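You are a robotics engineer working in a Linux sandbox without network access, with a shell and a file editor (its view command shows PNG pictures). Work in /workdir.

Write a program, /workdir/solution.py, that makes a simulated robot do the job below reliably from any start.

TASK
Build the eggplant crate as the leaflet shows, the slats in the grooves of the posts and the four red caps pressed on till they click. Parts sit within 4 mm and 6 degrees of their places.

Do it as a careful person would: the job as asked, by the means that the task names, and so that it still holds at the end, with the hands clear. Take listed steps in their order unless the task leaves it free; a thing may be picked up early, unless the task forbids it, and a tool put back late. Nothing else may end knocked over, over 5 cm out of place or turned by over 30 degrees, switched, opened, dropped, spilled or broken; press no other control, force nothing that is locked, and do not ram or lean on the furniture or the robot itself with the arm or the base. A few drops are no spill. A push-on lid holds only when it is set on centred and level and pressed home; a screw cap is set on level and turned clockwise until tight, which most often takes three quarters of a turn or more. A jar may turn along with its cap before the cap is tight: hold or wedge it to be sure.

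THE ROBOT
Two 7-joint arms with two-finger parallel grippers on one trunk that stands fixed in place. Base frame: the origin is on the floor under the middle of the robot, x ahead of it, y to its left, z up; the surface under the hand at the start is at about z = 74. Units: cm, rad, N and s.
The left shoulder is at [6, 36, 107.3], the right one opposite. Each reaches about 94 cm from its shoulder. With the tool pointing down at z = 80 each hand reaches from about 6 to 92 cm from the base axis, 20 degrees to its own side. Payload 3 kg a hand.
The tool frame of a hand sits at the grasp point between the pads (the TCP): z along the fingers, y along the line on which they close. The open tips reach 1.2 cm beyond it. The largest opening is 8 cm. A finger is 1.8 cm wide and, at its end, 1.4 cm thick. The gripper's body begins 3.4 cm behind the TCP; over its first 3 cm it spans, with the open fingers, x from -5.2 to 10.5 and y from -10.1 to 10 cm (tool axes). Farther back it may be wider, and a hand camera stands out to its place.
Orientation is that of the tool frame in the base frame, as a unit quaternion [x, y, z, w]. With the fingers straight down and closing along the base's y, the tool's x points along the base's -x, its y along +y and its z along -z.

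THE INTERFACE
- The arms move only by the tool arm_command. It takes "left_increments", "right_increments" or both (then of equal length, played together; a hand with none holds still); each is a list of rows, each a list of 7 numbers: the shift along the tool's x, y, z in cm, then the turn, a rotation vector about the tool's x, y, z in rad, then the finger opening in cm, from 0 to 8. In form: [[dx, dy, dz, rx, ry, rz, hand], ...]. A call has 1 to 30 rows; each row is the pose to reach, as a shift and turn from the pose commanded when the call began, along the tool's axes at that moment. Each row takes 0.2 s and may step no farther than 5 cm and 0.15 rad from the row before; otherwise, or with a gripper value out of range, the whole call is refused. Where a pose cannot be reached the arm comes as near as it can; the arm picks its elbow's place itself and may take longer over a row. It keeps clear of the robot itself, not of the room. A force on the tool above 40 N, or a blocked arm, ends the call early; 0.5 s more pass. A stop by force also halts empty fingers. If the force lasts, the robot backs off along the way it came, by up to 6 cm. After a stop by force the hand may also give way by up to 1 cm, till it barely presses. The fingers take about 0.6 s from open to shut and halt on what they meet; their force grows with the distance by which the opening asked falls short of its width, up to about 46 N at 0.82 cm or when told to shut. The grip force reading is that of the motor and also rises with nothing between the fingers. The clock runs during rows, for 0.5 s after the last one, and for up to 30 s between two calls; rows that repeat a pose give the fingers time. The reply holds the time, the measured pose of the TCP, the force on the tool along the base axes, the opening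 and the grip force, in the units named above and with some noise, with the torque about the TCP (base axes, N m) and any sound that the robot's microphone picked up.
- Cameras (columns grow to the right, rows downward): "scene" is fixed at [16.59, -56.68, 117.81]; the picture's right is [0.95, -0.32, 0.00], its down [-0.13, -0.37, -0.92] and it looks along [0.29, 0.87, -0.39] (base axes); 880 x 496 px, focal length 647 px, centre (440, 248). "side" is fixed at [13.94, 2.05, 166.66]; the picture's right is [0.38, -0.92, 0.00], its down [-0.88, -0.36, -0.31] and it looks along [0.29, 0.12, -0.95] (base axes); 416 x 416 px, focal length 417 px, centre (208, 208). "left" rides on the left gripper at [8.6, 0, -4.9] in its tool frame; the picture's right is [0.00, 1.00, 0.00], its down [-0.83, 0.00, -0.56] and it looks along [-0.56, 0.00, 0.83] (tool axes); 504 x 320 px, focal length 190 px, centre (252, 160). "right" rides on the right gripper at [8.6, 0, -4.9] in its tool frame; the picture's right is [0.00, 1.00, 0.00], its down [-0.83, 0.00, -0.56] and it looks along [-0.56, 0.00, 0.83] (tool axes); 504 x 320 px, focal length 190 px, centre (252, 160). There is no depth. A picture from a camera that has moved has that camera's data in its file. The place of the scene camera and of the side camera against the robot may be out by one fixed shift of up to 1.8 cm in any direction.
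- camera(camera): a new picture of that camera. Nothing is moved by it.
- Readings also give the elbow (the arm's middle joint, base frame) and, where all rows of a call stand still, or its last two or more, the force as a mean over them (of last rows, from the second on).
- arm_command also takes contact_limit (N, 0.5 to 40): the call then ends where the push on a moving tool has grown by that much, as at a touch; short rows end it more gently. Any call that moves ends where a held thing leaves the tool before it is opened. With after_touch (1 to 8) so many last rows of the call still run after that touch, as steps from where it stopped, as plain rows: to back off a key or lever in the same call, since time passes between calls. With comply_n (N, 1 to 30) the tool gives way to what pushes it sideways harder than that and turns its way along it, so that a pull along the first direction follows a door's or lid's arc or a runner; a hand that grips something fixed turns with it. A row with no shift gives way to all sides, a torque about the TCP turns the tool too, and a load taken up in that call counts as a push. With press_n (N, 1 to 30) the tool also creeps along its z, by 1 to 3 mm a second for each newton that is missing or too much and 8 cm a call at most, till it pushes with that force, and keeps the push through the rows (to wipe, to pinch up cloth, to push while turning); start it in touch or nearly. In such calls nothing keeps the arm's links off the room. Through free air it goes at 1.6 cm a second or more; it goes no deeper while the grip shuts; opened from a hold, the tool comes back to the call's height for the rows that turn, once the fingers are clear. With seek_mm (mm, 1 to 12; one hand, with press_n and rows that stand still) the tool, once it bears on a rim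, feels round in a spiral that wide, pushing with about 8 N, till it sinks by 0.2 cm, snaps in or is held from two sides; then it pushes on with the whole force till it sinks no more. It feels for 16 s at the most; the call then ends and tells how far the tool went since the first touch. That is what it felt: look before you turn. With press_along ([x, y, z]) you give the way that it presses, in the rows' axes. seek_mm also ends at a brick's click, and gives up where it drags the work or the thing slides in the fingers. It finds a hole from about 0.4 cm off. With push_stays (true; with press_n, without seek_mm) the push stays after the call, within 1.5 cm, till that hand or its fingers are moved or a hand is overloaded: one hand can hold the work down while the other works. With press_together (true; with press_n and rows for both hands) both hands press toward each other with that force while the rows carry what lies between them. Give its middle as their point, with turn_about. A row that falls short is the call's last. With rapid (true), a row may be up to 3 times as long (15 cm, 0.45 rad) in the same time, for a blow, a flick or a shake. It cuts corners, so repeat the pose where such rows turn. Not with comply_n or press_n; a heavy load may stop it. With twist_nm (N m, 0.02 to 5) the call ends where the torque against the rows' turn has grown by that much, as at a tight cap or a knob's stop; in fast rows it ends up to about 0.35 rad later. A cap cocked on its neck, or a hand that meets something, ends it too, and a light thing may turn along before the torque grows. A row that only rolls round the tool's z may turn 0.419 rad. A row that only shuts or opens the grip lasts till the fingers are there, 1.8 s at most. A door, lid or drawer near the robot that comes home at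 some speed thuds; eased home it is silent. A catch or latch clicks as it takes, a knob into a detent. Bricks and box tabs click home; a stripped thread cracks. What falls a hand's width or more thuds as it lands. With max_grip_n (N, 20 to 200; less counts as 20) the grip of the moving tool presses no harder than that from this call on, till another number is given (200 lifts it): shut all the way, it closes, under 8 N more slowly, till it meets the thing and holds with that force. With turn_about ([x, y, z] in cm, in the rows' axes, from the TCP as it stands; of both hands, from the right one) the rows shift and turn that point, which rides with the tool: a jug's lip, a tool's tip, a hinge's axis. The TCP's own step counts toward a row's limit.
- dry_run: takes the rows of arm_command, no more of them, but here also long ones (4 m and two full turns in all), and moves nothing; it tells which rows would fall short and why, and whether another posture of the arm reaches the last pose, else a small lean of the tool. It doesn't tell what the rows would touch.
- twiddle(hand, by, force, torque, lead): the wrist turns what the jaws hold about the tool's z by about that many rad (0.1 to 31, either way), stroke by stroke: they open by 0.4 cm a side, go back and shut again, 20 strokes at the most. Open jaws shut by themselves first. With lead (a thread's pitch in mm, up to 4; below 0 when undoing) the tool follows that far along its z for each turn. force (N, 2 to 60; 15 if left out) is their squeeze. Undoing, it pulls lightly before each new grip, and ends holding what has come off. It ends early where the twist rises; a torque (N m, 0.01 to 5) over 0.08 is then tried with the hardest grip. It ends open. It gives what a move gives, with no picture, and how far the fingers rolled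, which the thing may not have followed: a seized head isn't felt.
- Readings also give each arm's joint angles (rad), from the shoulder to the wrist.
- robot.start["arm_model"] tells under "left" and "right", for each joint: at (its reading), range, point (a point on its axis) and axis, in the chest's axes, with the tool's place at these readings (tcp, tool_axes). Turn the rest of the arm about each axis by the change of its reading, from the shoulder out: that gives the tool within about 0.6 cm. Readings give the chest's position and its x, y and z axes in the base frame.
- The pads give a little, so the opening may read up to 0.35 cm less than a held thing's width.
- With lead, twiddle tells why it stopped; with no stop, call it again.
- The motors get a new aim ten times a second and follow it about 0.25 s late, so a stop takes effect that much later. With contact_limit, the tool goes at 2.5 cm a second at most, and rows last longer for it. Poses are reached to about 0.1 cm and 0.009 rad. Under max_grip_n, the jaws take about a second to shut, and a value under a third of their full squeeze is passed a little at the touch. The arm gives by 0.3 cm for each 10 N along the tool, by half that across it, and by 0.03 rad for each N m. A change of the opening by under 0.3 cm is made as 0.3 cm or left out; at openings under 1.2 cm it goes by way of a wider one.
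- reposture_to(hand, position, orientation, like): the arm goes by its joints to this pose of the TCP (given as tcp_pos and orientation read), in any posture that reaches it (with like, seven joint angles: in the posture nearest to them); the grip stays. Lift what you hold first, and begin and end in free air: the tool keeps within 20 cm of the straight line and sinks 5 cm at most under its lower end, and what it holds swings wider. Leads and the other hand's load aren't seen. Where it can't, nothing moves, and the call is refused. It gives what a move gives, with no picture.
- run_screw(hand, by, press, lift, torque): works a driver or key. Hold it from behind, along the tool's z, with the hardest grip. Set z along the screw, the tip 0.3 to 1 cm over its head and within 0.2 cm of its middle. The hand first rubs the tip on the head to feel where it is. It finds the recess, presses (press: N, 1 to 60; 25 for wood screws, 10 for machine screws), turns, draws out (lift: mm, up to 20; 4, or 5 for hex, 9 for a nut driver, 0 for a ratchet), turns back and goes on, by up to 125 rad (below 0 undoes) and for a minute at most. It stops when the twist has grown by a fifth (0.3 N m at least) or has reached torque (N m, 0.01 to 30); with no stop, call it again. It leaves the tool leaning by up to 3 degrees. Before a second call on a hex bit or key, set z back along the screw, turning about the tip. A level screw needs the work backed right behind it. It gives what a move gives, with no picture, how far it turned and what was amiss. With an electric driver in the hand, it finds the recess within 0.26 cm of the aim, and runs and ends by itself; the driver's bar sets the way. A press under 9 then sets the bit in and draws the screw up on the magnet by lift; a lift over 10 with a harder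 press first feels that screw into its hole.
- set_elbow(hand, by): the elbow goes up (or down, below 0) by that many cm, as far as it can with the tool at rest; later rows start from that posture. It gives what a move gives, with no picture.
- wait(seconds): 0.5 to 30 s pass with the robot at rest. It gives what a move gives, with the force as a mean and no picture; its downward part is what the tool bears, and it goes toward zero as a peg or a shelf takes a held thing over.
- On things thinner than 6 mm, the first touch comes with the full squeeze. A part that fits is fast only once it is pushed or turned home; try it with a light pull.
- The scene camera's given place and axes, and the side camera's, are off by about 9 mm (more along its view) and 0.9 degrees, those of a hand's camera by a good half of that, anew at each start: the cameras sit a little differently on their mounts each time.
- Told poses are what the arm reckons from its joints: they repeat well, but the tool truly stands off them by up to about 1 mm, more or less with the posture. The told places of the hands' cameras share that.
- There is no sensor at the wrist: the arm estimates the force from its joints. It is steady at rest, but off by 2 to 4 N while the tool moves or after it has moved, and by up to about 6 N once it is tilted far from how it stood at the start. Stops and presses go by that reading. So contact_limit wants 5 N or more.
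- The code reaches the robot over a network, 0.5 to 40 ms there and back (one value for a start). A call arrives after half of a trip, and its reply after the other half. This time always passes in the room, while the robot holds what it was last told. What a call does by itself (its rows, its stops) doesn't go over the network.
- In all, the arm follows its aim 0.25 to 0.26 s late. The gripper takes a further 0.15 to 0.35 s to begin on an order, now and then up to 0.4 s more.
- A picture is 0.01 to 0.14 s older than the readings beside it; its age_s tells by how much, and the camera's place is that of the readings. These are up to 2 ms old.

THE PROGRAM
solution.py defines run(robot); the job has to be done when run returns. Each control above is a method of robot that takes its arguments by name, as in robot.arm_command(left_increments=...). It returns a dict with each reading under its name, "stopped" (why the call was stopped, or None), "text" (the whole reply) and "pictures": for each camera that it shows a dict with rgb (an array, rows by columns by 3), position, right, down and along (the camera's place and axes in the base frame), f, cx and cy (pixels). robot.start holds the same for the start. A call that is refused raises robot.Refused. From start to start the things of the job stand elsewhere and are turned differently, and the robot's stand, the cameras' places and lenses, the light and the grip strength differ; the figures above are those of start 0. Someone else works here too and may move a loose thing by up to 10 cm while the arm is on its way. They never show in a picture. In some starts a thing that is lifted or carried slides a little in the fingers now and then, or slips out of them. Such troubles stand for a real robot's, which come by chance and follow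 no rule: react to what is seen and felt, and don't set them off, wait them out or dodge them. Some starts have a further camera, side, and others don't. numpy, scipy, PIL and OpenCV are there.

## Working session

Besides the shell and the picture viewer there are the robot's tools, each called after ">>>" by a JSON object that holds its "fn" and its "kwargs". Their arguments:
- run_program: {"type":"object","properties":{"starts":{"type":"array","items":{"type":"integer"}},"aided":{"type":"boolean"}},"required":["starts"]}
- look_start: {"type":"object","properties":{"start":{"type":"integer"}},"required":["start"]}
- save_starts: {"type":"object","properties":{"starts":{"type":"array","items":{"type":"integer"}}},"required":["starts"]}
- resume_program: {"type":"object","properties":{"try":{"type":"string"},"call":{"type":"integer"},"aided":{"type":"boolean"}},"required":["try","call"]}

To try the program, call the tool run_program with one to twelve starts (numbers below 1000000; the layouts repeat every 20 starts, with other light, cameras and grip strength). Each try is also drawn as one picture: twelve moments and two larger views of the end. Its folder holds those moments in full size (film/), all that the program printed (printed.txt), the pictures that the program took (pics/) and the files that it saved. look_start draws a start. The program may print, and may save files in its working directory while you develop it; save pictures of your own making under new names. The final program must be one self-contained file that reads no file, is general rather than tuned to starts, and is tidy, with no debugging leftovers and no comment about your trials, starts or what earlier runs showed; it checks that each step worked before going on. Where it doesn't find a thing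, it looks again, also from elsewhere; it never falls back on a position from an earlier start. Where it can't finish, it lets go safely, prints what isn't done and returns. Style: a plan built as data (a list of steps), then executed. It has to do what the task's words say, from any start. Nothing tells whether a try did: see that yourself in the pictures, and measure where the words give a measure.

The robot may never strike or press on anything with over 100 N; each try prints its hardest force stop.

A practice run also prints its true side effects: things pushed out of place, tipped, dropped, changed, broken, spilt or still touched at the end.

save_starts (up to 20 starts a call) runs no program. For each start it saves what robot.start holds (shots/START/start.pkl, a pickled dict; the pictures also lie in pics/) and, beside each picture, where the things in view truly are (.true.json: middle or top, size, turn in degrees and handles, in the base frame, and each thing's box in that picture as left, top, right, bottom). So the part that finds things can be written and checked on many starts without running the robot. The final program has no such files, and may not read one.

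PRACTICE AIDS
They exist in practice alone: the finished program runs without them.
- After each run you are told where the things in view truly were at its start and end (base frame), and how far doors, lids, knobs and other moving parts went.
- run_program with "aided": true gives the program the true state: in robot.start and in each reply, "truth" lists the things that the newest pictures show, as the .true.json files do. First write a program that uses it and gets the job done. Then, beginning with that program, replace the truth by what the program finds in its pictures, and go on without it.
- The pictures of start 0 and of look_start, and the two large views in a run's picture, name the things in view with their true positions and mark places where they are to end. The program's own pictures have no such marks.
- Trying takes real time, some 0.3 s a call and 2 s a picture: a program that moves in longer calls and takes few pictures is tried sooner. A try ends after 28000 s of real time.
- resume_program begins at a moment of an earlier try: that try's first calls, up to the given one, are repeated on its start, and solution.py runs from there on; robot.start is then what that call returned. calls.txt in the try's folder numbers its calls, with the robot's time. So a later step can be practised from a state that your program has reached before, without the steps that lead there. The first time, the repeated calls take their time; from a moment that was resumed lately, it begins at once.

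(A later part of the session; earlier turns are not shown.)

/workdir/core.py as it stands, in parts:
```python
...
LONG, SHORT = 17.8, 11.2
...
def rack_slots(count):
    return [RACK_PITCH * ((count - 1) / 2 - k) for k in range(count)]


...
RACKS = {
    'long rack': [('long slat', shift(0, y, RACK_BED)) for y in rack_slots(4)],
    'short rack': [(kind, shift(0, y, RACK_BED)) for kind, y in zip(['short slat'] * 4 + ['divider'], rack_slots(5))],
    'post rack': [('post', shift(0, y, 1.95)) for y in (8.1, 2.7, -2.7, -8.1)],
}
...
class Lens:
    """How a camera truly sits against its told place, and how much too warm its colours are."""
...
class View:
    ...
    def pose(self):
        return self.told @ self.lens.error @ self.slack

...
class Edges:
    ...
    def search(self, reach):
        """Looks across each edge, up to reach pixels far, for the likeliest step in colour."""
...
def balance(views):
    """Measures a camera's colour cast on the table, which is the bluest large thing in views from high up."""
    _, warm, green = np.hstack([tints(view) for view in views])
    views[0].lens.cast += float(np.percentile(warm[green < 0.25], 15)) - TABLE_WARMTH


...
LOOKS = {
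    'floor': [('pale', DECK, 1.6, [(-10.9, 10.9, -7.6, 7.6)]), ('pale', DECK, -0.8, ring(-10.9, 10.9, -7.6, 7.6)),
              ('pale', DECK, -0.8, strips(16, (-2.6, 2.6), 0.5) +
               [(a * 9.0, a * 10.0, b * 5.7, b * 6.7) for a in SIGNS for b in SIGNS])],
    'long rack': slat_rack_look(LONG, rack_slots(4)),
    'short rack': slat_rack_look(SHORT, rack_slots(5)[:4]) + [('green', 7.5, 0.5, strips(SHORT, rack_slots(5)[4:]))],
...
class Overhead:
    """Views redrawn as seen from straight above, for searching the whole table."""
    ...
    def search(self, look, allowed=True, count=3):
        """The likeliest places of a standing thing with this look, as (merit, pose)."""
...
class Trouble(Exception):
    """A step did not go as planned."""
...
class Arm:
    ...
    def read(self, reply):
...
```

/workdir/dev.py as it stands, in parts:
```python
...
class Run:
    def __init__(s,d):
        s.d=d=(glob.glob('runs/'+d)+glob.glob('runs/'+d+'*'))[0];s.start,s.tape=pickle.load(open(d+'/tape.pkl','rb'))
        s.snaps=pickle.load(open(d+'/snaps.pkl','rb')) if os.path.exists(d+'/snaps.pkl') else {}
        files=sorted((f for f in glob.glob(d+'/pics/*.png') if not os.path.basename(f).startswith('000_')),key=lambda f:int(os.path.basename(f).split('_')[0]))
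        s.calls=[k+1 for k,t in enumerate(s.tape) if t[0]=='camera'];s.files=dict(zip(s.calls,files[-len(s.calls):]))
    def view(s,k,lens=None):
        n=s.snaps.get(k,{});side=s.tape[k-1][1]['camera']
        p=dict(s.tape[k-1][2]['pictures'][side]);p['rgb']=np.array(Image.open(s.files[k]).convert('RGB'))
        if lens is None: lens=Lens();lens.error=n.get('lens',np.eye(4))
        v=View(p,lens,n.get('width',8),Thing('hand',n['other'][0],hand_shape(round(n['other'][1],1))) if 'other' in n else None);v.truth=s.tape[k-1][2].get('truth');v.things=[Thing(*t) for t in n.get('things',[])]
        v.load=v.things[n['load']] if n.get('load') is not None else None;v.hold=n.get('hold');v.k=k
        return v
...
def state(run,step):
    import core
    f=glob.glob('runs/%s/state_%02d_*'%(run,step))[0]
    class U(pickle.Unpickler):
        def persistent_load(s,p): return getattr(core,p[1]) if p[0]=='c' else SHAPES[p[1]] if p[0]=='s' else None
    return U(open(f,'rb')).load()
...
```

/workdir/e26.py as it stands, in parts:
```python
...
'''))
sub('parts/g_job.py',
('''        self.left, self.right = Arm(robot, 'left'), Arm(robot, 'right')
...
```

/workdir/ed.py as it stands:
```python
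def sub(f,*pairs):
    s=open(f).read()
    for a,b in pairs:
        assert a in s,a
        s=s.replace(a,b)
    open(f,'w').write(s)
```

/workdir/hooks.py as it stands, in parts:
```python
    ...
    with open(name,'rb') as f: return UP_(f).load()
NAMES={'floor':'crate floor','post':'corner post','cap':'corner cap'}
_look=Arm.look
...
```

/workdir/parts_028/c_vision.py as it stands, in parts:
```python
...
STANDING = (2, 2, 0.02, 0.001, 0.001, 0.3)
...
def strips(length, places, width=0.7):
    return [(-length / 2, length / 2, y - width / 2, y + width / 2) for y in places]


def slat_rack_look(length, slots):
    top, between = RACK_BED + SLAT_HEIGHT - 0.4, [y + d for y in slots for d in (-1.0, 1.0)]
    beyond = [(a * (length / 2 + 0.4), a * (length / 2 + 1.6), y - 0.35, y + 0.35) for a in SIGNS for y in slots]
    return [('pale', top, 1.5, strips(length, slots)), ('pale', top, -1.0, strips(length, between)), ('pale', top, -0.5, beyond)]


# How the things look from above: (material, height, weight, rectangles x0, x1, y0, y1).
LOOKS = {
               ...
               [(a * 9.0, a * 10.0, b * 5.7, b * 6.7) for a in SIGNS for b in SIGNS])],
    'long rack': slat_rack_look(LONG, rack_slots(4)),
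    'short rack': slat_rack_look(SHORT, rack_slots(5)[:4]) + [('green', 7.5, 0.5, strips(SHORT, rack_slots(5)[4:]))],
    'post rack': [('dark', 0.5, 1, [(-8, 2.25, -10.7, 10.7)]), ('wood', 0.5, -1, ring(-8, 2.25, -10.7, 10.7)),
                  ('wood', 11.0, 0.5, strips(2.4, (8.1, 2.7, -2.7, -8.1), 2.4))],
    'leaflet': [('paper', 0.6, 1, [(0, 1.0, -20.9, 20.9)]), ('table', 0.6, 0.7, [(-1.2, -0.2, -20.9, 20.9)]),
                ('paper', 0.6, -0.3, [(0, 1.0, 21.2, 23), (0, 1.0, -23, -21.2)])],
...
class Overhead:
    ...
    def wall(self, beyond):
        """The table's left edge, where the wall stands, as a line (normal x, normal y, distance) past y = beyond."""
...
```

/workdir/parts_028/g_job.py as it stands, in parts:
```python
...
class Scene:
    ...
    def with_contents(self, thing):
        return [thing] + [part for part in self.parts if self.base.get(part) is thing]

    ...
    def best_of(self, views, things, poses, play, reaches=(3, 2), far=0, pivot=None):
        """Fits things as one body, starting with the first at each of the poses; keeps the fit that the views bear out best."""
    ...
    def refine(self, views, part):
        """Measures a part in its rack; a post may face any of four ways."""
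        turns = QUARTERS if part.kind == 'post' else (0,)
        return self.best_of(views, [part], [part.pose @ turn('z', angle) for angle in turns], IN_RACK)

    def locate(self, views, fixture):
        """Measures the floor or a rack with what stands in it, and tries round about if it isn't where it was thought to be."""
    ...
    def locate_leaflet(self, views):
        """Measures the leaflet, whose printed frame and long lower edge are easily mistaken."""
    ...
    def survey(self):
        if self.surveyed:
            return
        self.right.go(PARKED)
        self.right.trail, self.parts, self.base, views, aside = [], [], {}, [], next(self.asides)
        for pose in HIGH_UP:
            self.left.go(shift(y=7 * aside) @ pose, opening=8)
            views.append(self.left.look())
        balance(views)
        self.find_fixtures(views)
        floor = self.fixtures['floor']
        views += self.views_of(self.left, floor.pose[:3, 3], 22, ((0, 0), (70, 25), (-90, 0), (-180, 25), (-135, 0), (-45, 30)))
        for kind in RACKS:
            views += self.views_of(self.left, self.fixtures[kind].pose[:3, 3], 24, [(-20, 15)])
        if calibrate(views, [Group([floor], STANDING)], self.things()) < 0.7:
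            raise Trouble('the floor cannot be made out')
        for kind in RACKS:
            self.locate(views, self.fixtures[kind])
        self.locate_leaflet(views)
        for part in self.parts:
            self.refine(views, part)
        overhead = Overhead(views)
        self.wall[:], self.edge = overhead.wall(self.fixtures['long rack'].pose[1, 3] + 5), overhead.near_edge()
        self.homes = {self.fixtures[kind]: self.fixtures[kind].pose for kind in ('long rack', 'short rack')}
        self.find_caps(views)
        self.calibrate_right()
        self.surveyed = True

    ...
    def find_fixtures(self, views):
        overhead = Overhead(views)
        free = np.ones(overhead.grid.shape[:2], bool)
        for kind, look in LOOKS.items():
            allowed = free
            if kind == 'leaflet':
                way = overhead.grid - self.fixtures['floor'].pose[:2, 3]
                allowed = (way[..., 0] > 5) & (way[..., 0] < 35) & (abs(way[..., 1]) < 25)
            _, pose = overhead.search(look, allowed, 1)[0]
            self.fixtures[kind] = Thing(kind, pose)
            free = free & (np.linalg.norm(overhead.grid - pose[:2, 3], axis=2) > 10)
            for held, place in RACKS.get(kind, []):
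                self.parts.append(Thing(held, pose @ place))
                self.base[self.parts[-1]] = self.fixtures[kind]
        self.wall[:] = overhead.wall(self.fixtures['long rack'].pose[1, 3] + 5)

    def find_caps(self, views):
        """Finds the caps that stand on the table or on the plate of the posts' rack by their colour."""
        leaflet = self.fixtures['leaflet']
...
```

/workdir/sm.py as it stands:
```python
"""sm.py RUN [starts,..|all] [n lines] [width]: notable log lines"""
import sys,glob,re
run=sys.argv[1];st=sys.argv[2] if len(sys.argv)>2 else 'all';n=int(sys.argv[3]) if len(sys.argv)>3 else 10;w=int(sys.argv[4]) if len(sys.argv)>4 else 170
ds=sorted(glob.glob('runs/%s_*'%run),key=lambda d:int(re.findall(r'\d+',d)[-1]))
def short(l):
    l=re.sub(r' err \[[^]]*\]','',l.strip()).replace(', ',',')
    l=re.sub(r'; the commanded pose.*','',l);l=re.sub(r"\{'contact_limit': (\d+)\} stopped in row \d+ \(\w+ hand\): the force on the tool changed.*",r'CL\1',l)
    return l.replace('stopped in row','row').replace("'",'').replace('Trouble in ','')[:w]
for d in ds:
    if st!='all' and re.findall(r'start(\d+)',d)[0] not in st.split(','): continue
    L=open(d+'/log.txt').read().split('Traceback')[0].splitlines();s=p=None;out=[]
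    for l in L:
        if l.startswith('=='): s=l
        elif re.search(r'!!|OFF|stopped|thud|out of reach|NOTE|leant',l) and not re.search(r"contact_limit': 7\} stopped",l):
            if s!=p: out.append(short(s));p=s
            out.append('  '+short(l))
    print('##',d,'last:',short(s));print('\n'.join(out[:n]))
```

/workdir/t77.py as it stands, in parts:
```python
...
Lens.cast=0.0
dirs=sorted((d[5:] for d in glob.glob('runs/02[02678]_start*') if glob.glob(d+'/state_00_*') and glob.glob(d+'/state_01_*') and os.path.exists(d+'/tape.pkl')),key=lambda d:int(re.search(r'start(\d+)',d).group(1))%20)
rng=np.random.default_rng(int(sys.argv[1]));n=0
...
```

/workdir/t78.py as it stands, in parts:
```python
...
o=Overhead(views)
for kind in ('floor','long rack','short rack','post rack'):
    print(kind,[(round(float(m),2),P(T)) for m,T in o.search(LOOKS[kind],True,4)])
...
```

View /workdir/v/a.png

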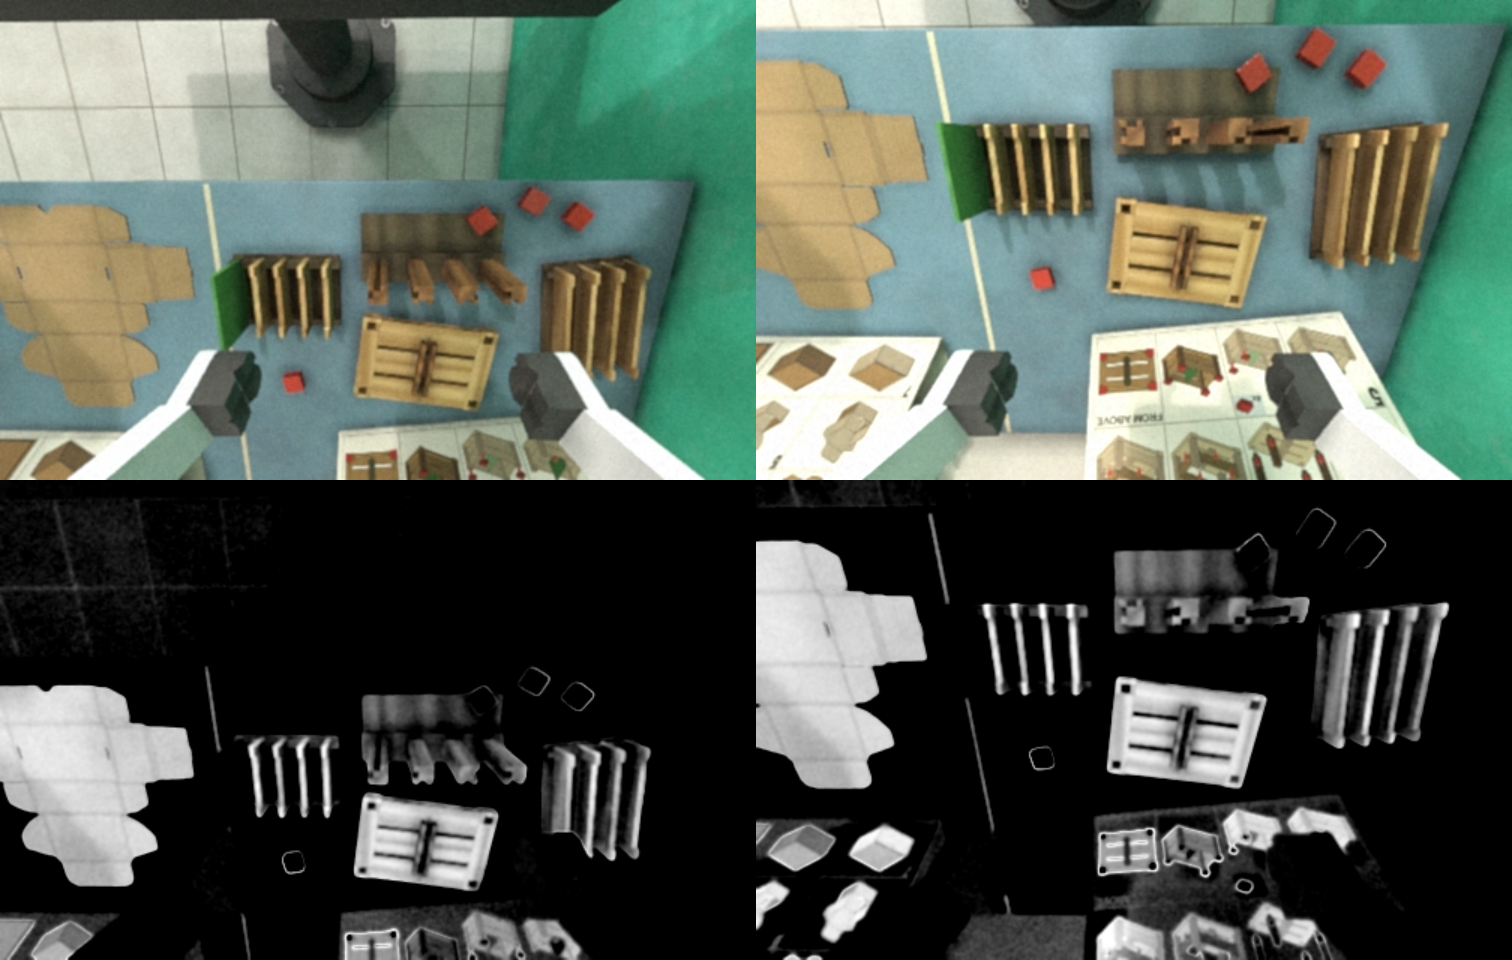

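```bash
cd /workdir && cat > t79.py <<'E'
from dev import *
import sys,re
Lens.cast=0.0
dirs=sorted((d[5:] for d in glob.glob('runs/02[026789]_start*') if glob.glob(d+'/state_00_*') and glob.glob(d+'/state_01_*') and os.path.exists(d+'/tape.pkl')),key=lambda d:int(re.search(r'start(\d+)',d).group(1))%20)
NAM={'floor':'crate floor'}
out={}
for d in dirs[int(sys.argv[1])::2]:
    r=Run(d);old=state(d,1)
    ks=[k for k in r.calls if r.tape[k-1][1]['camera']=='left'][:2];lens=Lens()
    views=[r.view(k,lens) for k in ks];balance(views);o=Overhead(views)
    true={k:old.fixtures[k].pose[:2,3] for k in ('floor',*RACKS)}
    if '129' in d: true['long rack']=np.array([61,52.2]);true['short rack']=np.array([57,3.2])
    s=''
    for kind in true:
        c=o.search(LOOKS[kind],True,14)
        g=[m for m,T in c if np.linalg.norm(T[:2,3]-true[kind])<2]
        near=[m for m,T in c if 2<=np.linalg.norm(T[:2,3]-true[kind])<10]
        oth=[(m,min(true,key=lambda k:np.linalg.norm(T[:2,3]-true[k]))) for m,T in c if 10<=np.linalg.norm(T[:2,3]-true[kind]) and min(np.linalg.norm(T[:2,3]-x) for x in true.values())<10]
        far=[m for m,T in c if min(np.linalg.norm(T[:2,3]-x) for x in true.values())>=10]
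        s+=' | %.2f n%.2f o%.2f%s f%.2f'%(max(g,default=0),max(near,default=0),*[(a,b[0]) for a,b in [max(oth,default=(0,'-'))]][0],max(far,default=0))
    print('%2d'%(int(re.search(r'start(\d+)',d).group(1))%20),d[:12].replace('start',''),s,flush=True)
print(list(true))
E
(OMP_NUM_THREADS=1 python t79.py 0 > o0.txt 2>&1 &  OMP_NUM_THREADS=1 python t79.py 1 > o1.txt 2>&1; wait); cat o0.txt o1.txt | sort -n | head -70
```

```text
 0 020_0  | 0.61 n0.43 o0.24l f0.00 | 0.59 n0.49 o0.53s f0.00 | 1.35 n1.11 o0.00- f0.75 | 1.10 n0.95 o0.88l f0.00
 0 026_80  | 0.80 n0.55 o0.25l f0.28 | 0.64 n0.49 o0.58s f0.00 | 1.44 n1.17 o0.00- f0.72 | 1.16 n0.98 o0.87l f0.00
 0 027_100  | 0.81 n0.53 o0.25l f0.00 | 0.63 n0.51 o0.56s f0.00 | 1.43 n1.14 o0.00- f0.77 | 1.12 n0.96 o0.86l f0.00
 0 029_120  | 0.86 n0.55 o0.00- f0.29 | 0.62 n0.47 o0.57s f0.00 | 1.43 n1.15 o0.00- f0.80 | 1.15 n0.97 o0.88l f0.00
['floor', 'long rack', 'short rack', 'post rack']
['floor', 'long rack', 'short rack', 'post rack']
 1 020_41  | 0.84 n0.55 o0.00- f0.00 | 0.63 n0.47 o0.49s f0.00 | 1.28 n1.01 o0.56l f0.61 | 1.20 n0.95 o0.85l f0.00
 1 022_61  | 0.68 n0.46 o0.00- f0.25 | 0.62 n0.49 o0.49s f0.00 | 1.24 n1.03 o0.56l f0.60 | 1.20 n0.97 o0.86l f0.00
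 1 027_101  | 0.83 n0.56 o0.00- f0.30 | 0.62 n0.49 o0.50s f0.00 | 1.31 n1.01 o0.56l f0.63 | 1.23 n0.97 o0.85l f0.00
 1 029_121  | 0.80 n0.54 o0.00- f0.28 | 0.61 n0.48 o0.52s f0.00 | 1.33 n1.05 o0.57l f0.62 | 1.23 n0.99 o0.85l f0.00
 2 020_2  | 0.71 n0.47 o0.28l f0.29 | 0.69 n0.54 o0.53s f0.00 | 1.33 n1.04 o0.59l f0.61 | 1.20 n1.11 o0.81l f0.00
 2 026_82  | 0.69 n0.48 o0.29l f0.28 | 0.67 n0.54 o0.60s f0.00 | 1.42 n1.09 o0.61l f0.60 | 1.19 n1.10 o0.83l f0.00
 2 027_102  | 0.74 n0.49 o0.26l f0.27 | 0.68 n0.55 o0.56s f0.00 | 1.39 n1.07 o0.60l f0.61 | 1.19 n1.09 o0.84l f0.00
 2 029_122  | 0.56 n0.39 o0.27l f0.28 | 0.64 n0.52 o0.54s f0.00 | 1.33 n1.01 o0.56l f0.62 | 1.20 n1.09 o0.85l f0.00
 3 020_3  | 0.74 n0.48 o0.00- f0.33 | 0.60 n0.48 o0.50s f0.40 | 1.28 n1.03 o0.57l f0.57 | 1.14 n1.07 o0.78l f0.00
 3 026_83  | 0.74 n0.51 o0.00- f0.28 | 0.62 n0.49 o0.55s f0.00 | 1.40 n1.08 o0.62l f0.00 | 1.11 n1.05 o0.79l f0.00
 3 027_103  | 0.77 n0.47 o0.00- f0.28 | 0.71 n0.58 o0.55s f0.00 | 1.38 n1.06 o0.69l f0.00 | 1.16 n1.05 o0.81l f0.00
 3 028_123  | 0.77 n0.51 o0.00- f0.29 | 0.70 n0.57 o0.55s f0.00 | 1.41 n1.07 o0.70l f0.00 | 1.15 n1.04 o0.80l f0.00
 4 020_4  | 0.79 n0.55 o0.00- f0.31 | 0.68 n0.53 o0.52s f0.00 | 1.32 n1.02 o0.58l f0.59 | 1.21 n0.97 o0.83l f0.00
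 4 026_84  | 0.69 n0.44 o0.00- f0.29 | 0.65 n0.49 o0.49s f0.00 | 1.24 n1.00 o0.58l f0.60 | 1.20 n0.97 o0.83l f0.00
 4 027_104  | 0.80 n0.53 o0.00- f0.31 | 0.67 n0.53 o0.56s f0.00 | 1.37 n1.05 o0.59l f0.59 | 1.24 n0.99 o0.84l f0.00
 4 029_124  | 0.82 n0.56 o0.00- f0.32 | 0.61 n0.47 o0.57s f0.00 | 1.37 n1.06 o0.00- f0.58 | 1.19 n0.95 o0.85l f0.00
 5 020_45  | 0.62 n0.40 o0.23l f0.25 | 0.63 n0.52 o0.59s f0.00 | 1.43 n1.09 o0.60l f0.58 | 1.20 n1.02 o0.83l f0.72
 5 022_65  | 0.73 n0.47 o0.00- f0.30 | 0.67 n0.54 o0.47s f0.36 | 1.23 n0.98 o0.64l f0.00 | 1.20 n1.08 o0.80l f0.00
 5 026_85  | 0.70 n0.48 o0.28l f0.32 | 0.68 n0.54 o0.53s f0.00 | 1.33 n1.04 o0.66l f0.00 | 1.21 n1.04 o0.78l f0.00
 5 027_105  | 0.67 n0.46 o0.25l f0.27 | 0.63 n0.51 o0.57s f0.00 | 1.41 n1.08 o0.60l f0.55 | 1.22 n1.07 o0.82l f0.00
 5 028_125  | 0.66 n0.46 o0.25l f0.25 | 0.64 n0.52 o0.51s f0.00 | 1.31 n1.03 o0.62l f0.00 | 1.22 n1.05 o0.79l f0.00
 6 020_46  | 0.67 n0.47 o0.25l f0.23 | 0.62 n0.47 o0.39s f0.00 | 1.11 n0.90 o0.55l f0.53 | 1.17 n0.97 o0.86l f0.00
 6 022_66  | 0.86 n0.57 o0.00- f0.29 | 0.62 n0.50 o0.53s f0.00 | 1.38 n1.08 o0.57l f0.00 | 1.21 n0.96 o0.86l f0.00
 6 026_86  | 0.82 n0.54 o0.00- f0.27 | 0.62 n0.44 o0.52s f0.00 | 1.34 n1.06 o0.56l f0.56 | 1.23 n0.98 o0.86l f0.00
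 6 027_106  | 0.80 n0.53 o0.00- f0.26 | 0.55 n0.44 o0.54s f0.39 | 1.38 n1.09 o0.00- f0.60 | 1.22 n0.99 o0.87l f0.00
 6 029_126  | 0.87 n0.58 o0.00- f0.28 | 0.63 n0.51 o0.49s f0.00 | 1.30 n1.02 o0.58l f0.57 | 1.18 n0.96 o0.86l f0.00
 7 022_67  | 0.79 n0.53 o0.29p f0.27 | 0.67 n0.54 o0.50s f0.00 | 1.29 n1.02 o0.65l f0.61 | 1.19 n0.97 o0.91l f0.00
 7 026_87  | 0.77 n0.54 o0.31p f0.28 | 0.63 n0.47 o0.47s f0.00 | 1.23 n0.99 o0.63l f0.55 | 1.18 n0.96 o0.90l f0.77
 7 027_107  | 0.78 n0.53 o0.29p f0.26 | 0.66 n0.50 o0.54s f0.00 | 1.37 n1.09 o0.66l f0.58 | 1.22 n1.00 o0.90l f0.77
 7 028_127  | 0.73 n0.45 o0.28p f0.00 | 0.65 n0.53 o0.53s f0.00 | 1.37 n1.05 o0.63l f0.60 | 1.18 n0.98 o0.91l f0.00
 8 022_68  | 0.71 n0.48 o0.28l f0.28 | 0.79 n0.62 o0.57s f0.00 | 1.35 n1.04 o0.71l f0.00 | 1.08 n0.99 o0.77l f0.00
 8 027_108  | 0.73 n0.48 o0.28l f0.28 | 0.80 n0.62 o0.61s f0.00 | 1.38 n1.09 o0.73l f0.00 | 1.11 n0.99 o0.78l f0.00
 8 029_128  | 0.82 n0.54 o0.28l f0.31 | 0.79 n0.61 o0.55s f0.00 | 1.29 n1.00 o0.73l f0.00 | 1.10 n0.98 o0.78l f0.00
 9 022_69  | 0.76 n0.51 o0.00- f0.35 | 0.69 n0.56 o0.54s f0.00 | 1.31 n0.97 o0.65l f0.63 | 1.10 n0.95 o0.70s f0.00
 9 027_109  | 0.60 n0.41 o0.29l f0.33 | 0.63 n0.51 o0.53s f0.00 | 1.24 n1.00 o0.57l f0.65 | 1.05 n0.94 o0.78l f0.00
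 9 029_129  | 0.56 n0.39 o0.24l f0.34 | 0.60 n0.50 o0.65s f0.00 | 1.48 n1.06 o0.59l f0.70 | 1.12 n0.92 o0.78l f0.00
10 022_70  | 0.79 n0.52 o0.00- f0.25 | 0.61 n0.49 o0.49s f0.00 | 1.30 n1.01 o0.54l f0.00 | 1.24 n1.00 o0.89l f0.00
10 027_110  | 0.77 n0.51 o0.00- f0.25 | 0.59 n0.46 o0.46s f0.00 | 1.25 n0.98 o0.54l f0.51 | 1.23 n0.98 o0.90l f0.00
10 028_130  | 0.58 n0.40 o0.00- f0.23 | 0.50 n0.41 o0.46s f0.00 | 1.20 n0.95 o0.00- f0.55 | 1.20 n0.98 o0.93l f0.00
11 020_51  | 0.77 n0.50 o0.00- f0.28 | 0.67 n0.54 o0.51s f0.00 | 1.33 n1.05 o0.72l f0.00 | 1.12 n0.95 o0.79l f0.00
11 022_71  | 0.70 n0.46 o0.29l f0.27 | 0.72 n0.58 o0.53s f0.00 | 1.31 n1.05 o0.70l f0.00 | 1.12 n0.95 o0.75l f0.00
11 026_91  | 0.69 n0.45 o0.27l f0.29 | 0.71 n0.55 o0.48s f0.00 | 1.26 n1.03 o0.65l f0.00 | 1.10 n0.95 o0.72l f0.00
11 027_111  | 0.76 n0.48 o0.27l f0.28 | 0.74 n0.60 o0.54s f0.00 | 1.29 n1.04 o0.72l f0.00 | 1.11 n0.95 o0.72l f0.00
11 029_131  | 0.77 n0.48 o0.27l f0.29 | 0.75 n0.60 o0.54s f0.00 | 1.29 n1.03 o0.72l f0.00 | 1.11 n0.94 o0.73l f0.00
12 020_12  | 0.81 n0.54 o0.28l f0.25 | 0.71 n0.54 o0.57s f0.00 | 1.41 n1.08 o0.66l f0.58 | 1.09 n0.95 o0.81l f0.00
12 026_92  | 0.85 n0.57 o0.00- f0.30 | 0.66 n0.51 o0.53s f0.00 | 1.37 n1.06 o0.63l f0.58 | 1.15 n0.99 o0.84l f0.00
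12 028_112  | 0.90 n0.59 o0.00- f0.31 | 0.69 n0.53 o0.50s f0.00 | 1.31 n1.02 o0.64l f0.58 | 1.13 n0.96 o0.81l f0.00
12 029_132  | 0.65 n0.44 o0.24l f0.24 | 0.63 n0.46 o0.45s f0.00 | 1.20 n0.95 o0.58l f0.57 | 1.13 n0.98 o0.83l f0.00
13 020_13  | 0.79 n0.49 o0.27l f0.31 | 0.78 n0.62 o0.53s f0.00 | 1.37 n1.01 o0.68l f0.67 | 1.16 n0.95 o0.72s f0.69
13 026_93  | 0.71 n0.49 o0.30l f0.35 | 0.76 n0.61 o0.61s f0.00 | 1.41 n1.11 o0.66l f0.64 | 1.16 n0.95 o0.74l f0.00
13 028_113  | 0.67 n0.45 o0.00- f0.36 | 0.72 n0.59 o0.61s f0.00 | 1.46 n1.08 o0.67l f0.69 | 1.13 n0.92 o0.76l f0.00
13 029_133  | 0.73 n0.48 o0.00- f0.32 | 0.76 n0.60 o0.59s f0.00 | 1.45 n1.08 o0.67l f0.67 | 1.16 n0.97 o0.77l f0.70
14 022_74  | 0.69 n0.41 o0.27l f0.27 | 0.76 n0.58 o0.52s f0.00 | 1.33 n1.05 o0.70l f0.65 | 1.12 n0.90 o0.84l f0.00
14 028_114  | 0.78 n0.51 o0.26l f0.27 | 0.79 n0.61 o0.54s f0.00 | 1.36 n1.07 o0.72l f0.00 | 1.18 n0.96 o0.81l f0.00
14 029_134  | 0.73 n0.42 o0.25l f0.26 | 0.80 n0.59 o0.49s f0.00 | 1.25 n1.03 o0.71l f0.61 | 1.17 n0.94 o0.82l f0.69
15 020_15  | 0.68 n0.45 o0.00- f0.36 | 0.68 n0.56 o0.58s f0.00 | 1.38 n1.06 o0.64l f0.60 | 1.19 n1.03 o0.79l f0.00
15 026_95  | 0.79 n0.51 o0.00- f0.36 | 0.73 n0.57 o0.55s f0.00 | 1.36 n1.03 o0.66l f0.61 | 1.20 n1.03 o0.76l f0.00
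15 028_115  | 0.81 n0.53 o0.00- f0.32 | 0.72 n0.57 o0.51s f0.00 | 1.29 n0.97 o0.62l f0.59 | 1.21 n1.02 o0.74l f0.00
15 029_135  | 0.76 n0.49 o0.00- f0.33 | 0.76 n0.62 o0.56s f0.00 | 1.38 n1.03 o0.69l f0.00 | 1.22 n1.01 o0.75l f0.00
16 022_76  | 0.70 n0.44 o0.29l f0.30 | 0.71 n0.57 o0.48s f0.00 | 1.27 n1.01 o0.67l f0.00 | 1.10 n0.89 o0.75l f0.00
16 028_116  | 0.77 n0.50 o0.00- f0.31 | 0.71 n0.56 o0.55s f0.00 | 1.37 n1.10 o0.68l f0.00 | 1.16 n0.94 o0.77l f0.00
17 022_77  | 0.83 n0.54 o0.29l f0.33 | 0.74 n0.57 o0.56s f0.00 | 1.38 n1.06 o0.69l f0.62 | 1.10 n0.94 o0.83l f0.00
17 028_117  | 0.79 n0.52 o0.26l f0.29 | 0.68 n0.54 o0.46s f0.00 | 1.25 n0.93 o0.64l f0.62 | 1.16 n1.04 o0.83l f0.00
18 020_18  | 0.66 n0.44 o0.31l f0.25 | 0.71 n0.57 o0.54s f0.00 | 1.35 n1.06 o0.62l f0.59 | 1.03 n0.85 o0.75l f0.00
```

```bash
cd /workdir && cat > t80.py <<'E'
import glob,re,collections
rows=[]
for d in sorted(glob.glob('runs/02[6789]_start*')):
    try: L=open(d+'/log.txt').read().split('== fit_part')[0].splitlines()
    except: continue
    if not L or 'survey' not in L[0]: continue
    v=collections.defaultdict(list)
    for l in L:
        m=re.match(r'\s+best ([a-z ]+) \(.* (\S+)$',l)
        if m: v[m.group(1)].append(float(m.group(2)))
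    if v: rows.append((d[5:],v))
for k in ('long rack','short rack','post rack'):
    x=sorted((v[k][-1],d) for d,v in rows);print(k,x[:6],x[len(x)//2][0], 'retries',sum(len(v[k])>1 for d,v in rows))
for k in ('long slat','short slat','divider','post'):
    x=sorted((min(v[k]),round(sum(v[k])/len(v[k]),2),d) for d,v in rows);print(k,x[:6],x[len(x)//2][0])
E
python t80.py; grep -n "RACKS" parts/b_kit.py | head; grep -n "def support" -A22 parts/c_vision.py
```

```text
long rack [(0.62, '029_start129'), (0.83, '029_start122'), (0.86, '026_start82'), (0.86, '026_start85'), (0.86, '029_start121'), (0.86, '029_start132')] 0.91 retries 1
short rack [(0.54, '029_start129'), (0.84, '026_start91'), (0.85, '026_start93'), (0.85, '029_start122'), (0.87, '026_start80'), (0.87, '027_start100')] 0.91 retries 1
post rack [(0.66, '029_start131'), (0.68, '027_start101'), (0.68, '029_start134'), (0.69, '026_start85'), (0.69, '028_start117'), (0.7, '026_start91')] 0.78 retries 12
long slat [(0.4, 0.54, '029_start129'), (0.8, 0.87, '029_start122'), (0.83, 0.9, '027_start105'), (0.84, 0.9, '029_start121'), (0.85, 0.88, '026_start85'), (0.85, 0.92, '028_start113')] 0.92
short slat [(0.26, 0.64, '029_start129'), (0.82, 0.86, '026_start93'), (0.84, 0.86, '026_start91'), (0.84, 0.86, '029_start122'), (0.85, 0.91, '027_start104'), (0.86, 0.89, '026_start85')] 0.92
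divider [(0.45, 0.45, '029_start129'), (0.72, 0.72, '029_start122'), (0.75, 0.75, '026_start93'), (0.77, 0.77, '026_start82'), (0.8, 0.8, '026_start91'), (0.8, 0.8, '029_start121')] 0.89
post [(0.84, 0.85, '026_start93'), (0.84, 0.86, '029_start122'), (0.86, 0.88, '026_start82'), (0.86, 0.9, '028_start118'), (0.87, 0.88, '027_start103'), (0.87, 0.89, '026_start85')] 0.92
102:RACKS = {
143:def support(views, things, scenery, creases=False):
144-    """The share of the things' outline that the views bear out, and its length in pixels."""
145-    met = whole = 0.0
146-    for view, thing in itertools.product(views, things):
147-        edges = Edges(view, thing, scenery).search(2)
148-        sharp = (thing.shape.face_a * thing.shape.face_b).sum(1)[edges.index] < 0.8
149-        length = edges.length * (edges.outline | (sharp & creases))
150-        met += (length * np.clip((edges.strength - 2) / 4, 0, 1) * np.clip(1.6 - abs(edges.offset), 0, 1)).sum()
151-        whole += length.sum()
152-    return met / max(whole, 1e-6), whole
153-
154-
155-class Group:
156-    """Things that are fitted as one rigid body. play: its likely shift (cm) and turn (rad) about the pivot."""
157-
158-    def __init__(self, things, play, pivot=None):
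159-        self.things, self.play = list(things), play
160-        self.pivot = self.origin = self.things[0].pose if pivot is None else pivot
161-
162-    def move_to(self, pivot):
163-        change, self.pivot = pivot @ inv(self.pivot), pivot
164-        for thing in self.things:
165-            thing.pose = change @ thing.pose
```

```bash
cd /workdir && cat ed.py && python - <<'E'
from ed import sub
sub('parts/c_vision.py',("""    'long rack': slat_rack_look(LONG, rack_slots(4)),
    'short rack': slat_rack_look(SHORT, rack_slots(5)[:4]) + [('green', 7.5, 0.5, strips(SHORT, rack_slots(5)[4:]))],
""","""    'short rack': slat_rack_look(SHORT, rack_slots(5)[:4]) + [('green', 7.5, 0.5, strips(SHORT, rack_slots(5)[4:]))],
"""),("""    'leaflet': [('paper', 0.6, 1,""","""    'long rack': slat_rack_look(LONG, rack_slots(4)),
    'leaflet': [('paper', 0.6, 1,"""),("# How the things look from above: (material","# How the things look from above, the least mistakable first: (material"))
sub('parts/g_job.py',("        self.find_fixtures(views)\n        floor =","        likely = self.find_fixtures(views)\n        floor ="),
("""        for kind in RACKS:
            self.locate(views, self.fixtures[kind])
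        self.locate_leaflet(views)
        for part in self.parts:
            self.refine(views, part)
""","""        for kind in RACKS:
            rack, *parts = self.with_contents(self.fixtures[kind])
            self.best_of(views, [rack, *parts], likely[kind], STANDING, (4, 4, 3, 2), 8)
            self.locate(views, rack)
            if np.mean([self.refine(views, part) for part in parts]) < 0.7:
                raise Trouble(f'the {kind} cannot be made out')
        self.locate_leaflet(views)
"""),
("""        overhead = Overhead(views)
        free = np.ones(overhead.grid.shape[:2], bool)
""","""        \"\"\"Finds floor, racks and leaflet roughly. Gives for each the likeliest poses.\"\"\"
        overhead, likely = Overhead(views), {}
        free = np.ones(overhead.grid.shape[:2], bool)
"""),
("""            _, pose = overhead.search(look, allowed, 1)[0]
""","""            likely[kind] = [pose for _, pose in overhead.search(look, allowed)]
            pose = likely[kind][0]
"""),
("""        self.wall[:] = overhead.wall(self.fixtures['long rack'].pose[1, 3] + 5)

""","""        self.wall[:] = overhead.wall(self.fixtures['long rack'].pose[1, 3] + 5)
        return likely

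"""))
E
python sm.py 029 133 60 220 2>&1 | head -70
```

```text
def sub(f,*pairs):
    s=open(f).read()
    for a,b in pairs:
        assert a in s,a
        s=s.replace(a,b)
    open(f,'w').write(s)
## runs/029_start133 last: == clear_hands #1448 t 2878
== fit_part (long slat,-1,0) #123 t 434
  NOTE drop long slat row 4 of 21
  !! fit_part the long slat slipped out of the fingers
== take_stock #132 t 450
  truth #136 OFF long slat [60.5,50.6,78.0] d[1.0,2.1,1.0] tilt 65
  NOTE stock: missing [] astray [(long slat,[60.5,50.7,78.0],115)]
== fit_part (long slat,-1,0) #163 t 513
  NOTE   choose 12.1 right hand w3.4 rough  long slat (59.14 49.18 78.98|-32.3 -18.6 -117.0) at [64,48,80,-35,-8,18] put [47,15,99,90,-28,0] open 5.6 3.6s
== hand_over right hand  #170 t 529
  NOTE   choose 1.5 (long slat,-1,0) w0.7   long slat (46.91 9.87 96.99|89.9 -0.1 0.0) at [47,15,99,-90,20,0] put [72,30,78,-91,20,-1] open 2.0 2.3s
== fit_part (long slat,1,0) #233 t 669
  NOTE drop long slat row 9 of 20
  !! fit_part the long slat slipped out of the fingers
== take_stock #242 t 688
  truth #246 OFF long slat [52.4,35.4,76.2] d[-7.1,-6.3,-0.8] tilt 90
  NOTE stock: missing [] astray [(long slat,[59.5,45.4,77.0],169),(long slat,[59.5,41.3,77.0],169),(long slat,[52.4,35.5,76.3],91)]
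== fit_part (long slat,1,0) #300 t 983
  NOTE   choose 5.6 (long slat,1,0) w0.7   long slat (59.44 45.78 79.18|0.6 -0.1 168.9) at [56,46,79,-8,-9,11] put [60,29,80,-91,12,0] open 2.9 11.7s
  truth #307 LOAD d[-0.07,-0.09,0.18] tilt 11/169.1; OFF long slat [58.8,40.8,77.0] d[-0.7,-0.5,-0.0] tilt 11
  !! fit_part the long slat is jammed
== take_stock #310 t 1017
  NOTE stock: missing [] astray [(long slat,[59.3,44.9,77.0],169),(long slat,[52.4,35.5,76.3],91),(long slat,[58.9,41.0,77.0],11)]
== fit_part (long slat,1,0) #368 t 1127
  NOTE   choose 6.2 rack w0.7   long slat (59.39 45.35 79.20|-7.1 -0.1 169.2) at [67,44,78,-15,-11,3] put [68,50,78,-7,0,2] open 2.9 4.3s
  truth #375 LOAD d[-0.08,-0.05,-0.22] tilt 11/168.6; OFF long slat [57.6,42.6,77.0] d[-1.3,1.6,-0.0] tilt 0; OFF corner cap [56.9,59.3,74.8] d[0.6,1.3,0.0] tilt 0
  !! fit_part the long slat is jammed
== take_stock #378 t 1150
  NOTE stock: missing [] astray [(long slat,[59.5,46.1,77.1],169),(long slat,[52.4,35.5,76.3],91),(long slat,[57.7,42.7,77.0],180)]
== fit_part (long slat,1,0) #436 t 1303
  NOTE   choose 6.4 (long slat,1,0) w0.7   long slat (59.63 46.46 79.22|-15.3 -0.1 169.1) at [58,46,79,-23,4,9] put [59,27,80,-91,11,0] open 2.9 2.8s
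  truth #443 LOAD d[-0.11,-0.11,0.09] tilt 1/178.8; OFF long slat [57.1,43.0,77.0] d[-0.6,0.3,-0.0] tilt 0
  !! fit_part the long slat is jammed
== take_stock #446 t 1320
  NOTE stock: missing [] astray [(long slat,[52.4,35.5,76.3],91),(long slat,[57.2,43.0,77.0],0)]
== fit_part (long slat,1,0) #504 t 1402
  NOTE   choose 5.0 (long slat,1,0) w0.7   long slat (57.16 43.04 74.83|156.9 0.2 -0.0) at [53,45,79,-23,12,28] put [60,30,80,-91,30,-1] open 2.0 1.1s
== take_stock #524 t 1441
  NOTE stock: missing [] astray [(long slat,[52.5,35.5,76.4],92)]
== fit_part (short slat,-1,0) #556 t 1473
  NOTE   choose 18.5 right hand w3.4 rough shallow long slat (50.94 33.98 76.41|134.8 -0.8 91.6) at [49,39,77,-45,6,8] put [47,15,100,-90,9,0] open 4.7 2.7s
  #560 l (49.23 38.77 77.25|-45.5 10.2 -2.3) w 4.68 F [0.62,-0.88,9.53] ey 45 CL8
  truth #564 LOAD d[-0.15,-0.11,0.1] tilt 89/92.1; OFF long slat [59.4,25.4,79.8] d[-0.1,-0.2,1.8] tilt 12
== hand_over right hand  #564 t 1492
  truth #568 LOAD d[-0.2,-0.0,0.09] tilt 92/89.7; OFF long slat [58.9,27.4,76.2] d[-0.6,1.8,-1.8] tilt 90
  NOTE   choose 2.7 rack w0.7   long slat (46.95 9.94 100.98|90.1 0.2 179.7) at [47,10,99,-90,10,0] put [62,52,77,-24,4,9] open 2.0 1.4s
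== fit_part (short slat,1,0) #623 t 1613
  #640 l (63.98 34.94 79.84|-0.8 4.8 0.4) w 0.7 F [1.1,-0.6,0.1] ey 33 CL9
  #653 l (63.98 34.99 79.85|-0.9 4.6 0.2) w 0.7 F [1.3,0.9,1.0] ey 34 CL9
  #666 l (63.95 35.07 79.85|-0.4 4.2 0.4) w 0.7 F [-0.2,-1.2,0.5] ey 34 CL9
  !! fit_part the short slat does not go in
== take_stock #688 t 1797
  NOTE stock: missing [] astray []
== fit_part (cap,1,-1) #929 t 2251
  #945 l (72.00 34.86 87.26|-90.1 20.0 0.7) w 3.05 F [0.4,-0.5,0.6] ey 31 CL9
== fit_part (cap,1,1) #950 t 2366
  NOTE   choose 14.6 table w3.1 rough  cap (56.84 59.38 74.00|-40.0 0.0 0.0) at [57,59,76,75,19,-5] put [45,-4,76,150,10,17] open 5.3 1.5s
== take_stock #1017 t 2450
  truth #1390 OFF corner cap [45.9,-4.6,74.8] d[0.9,-0.1,0.0] tilt 0
  NOTE stock: missing [] astray []
  truth #1406 OFF corner cap [44.6,-12.7,74.8] d[-1.3,-8.2,0.0] tilt 0
```

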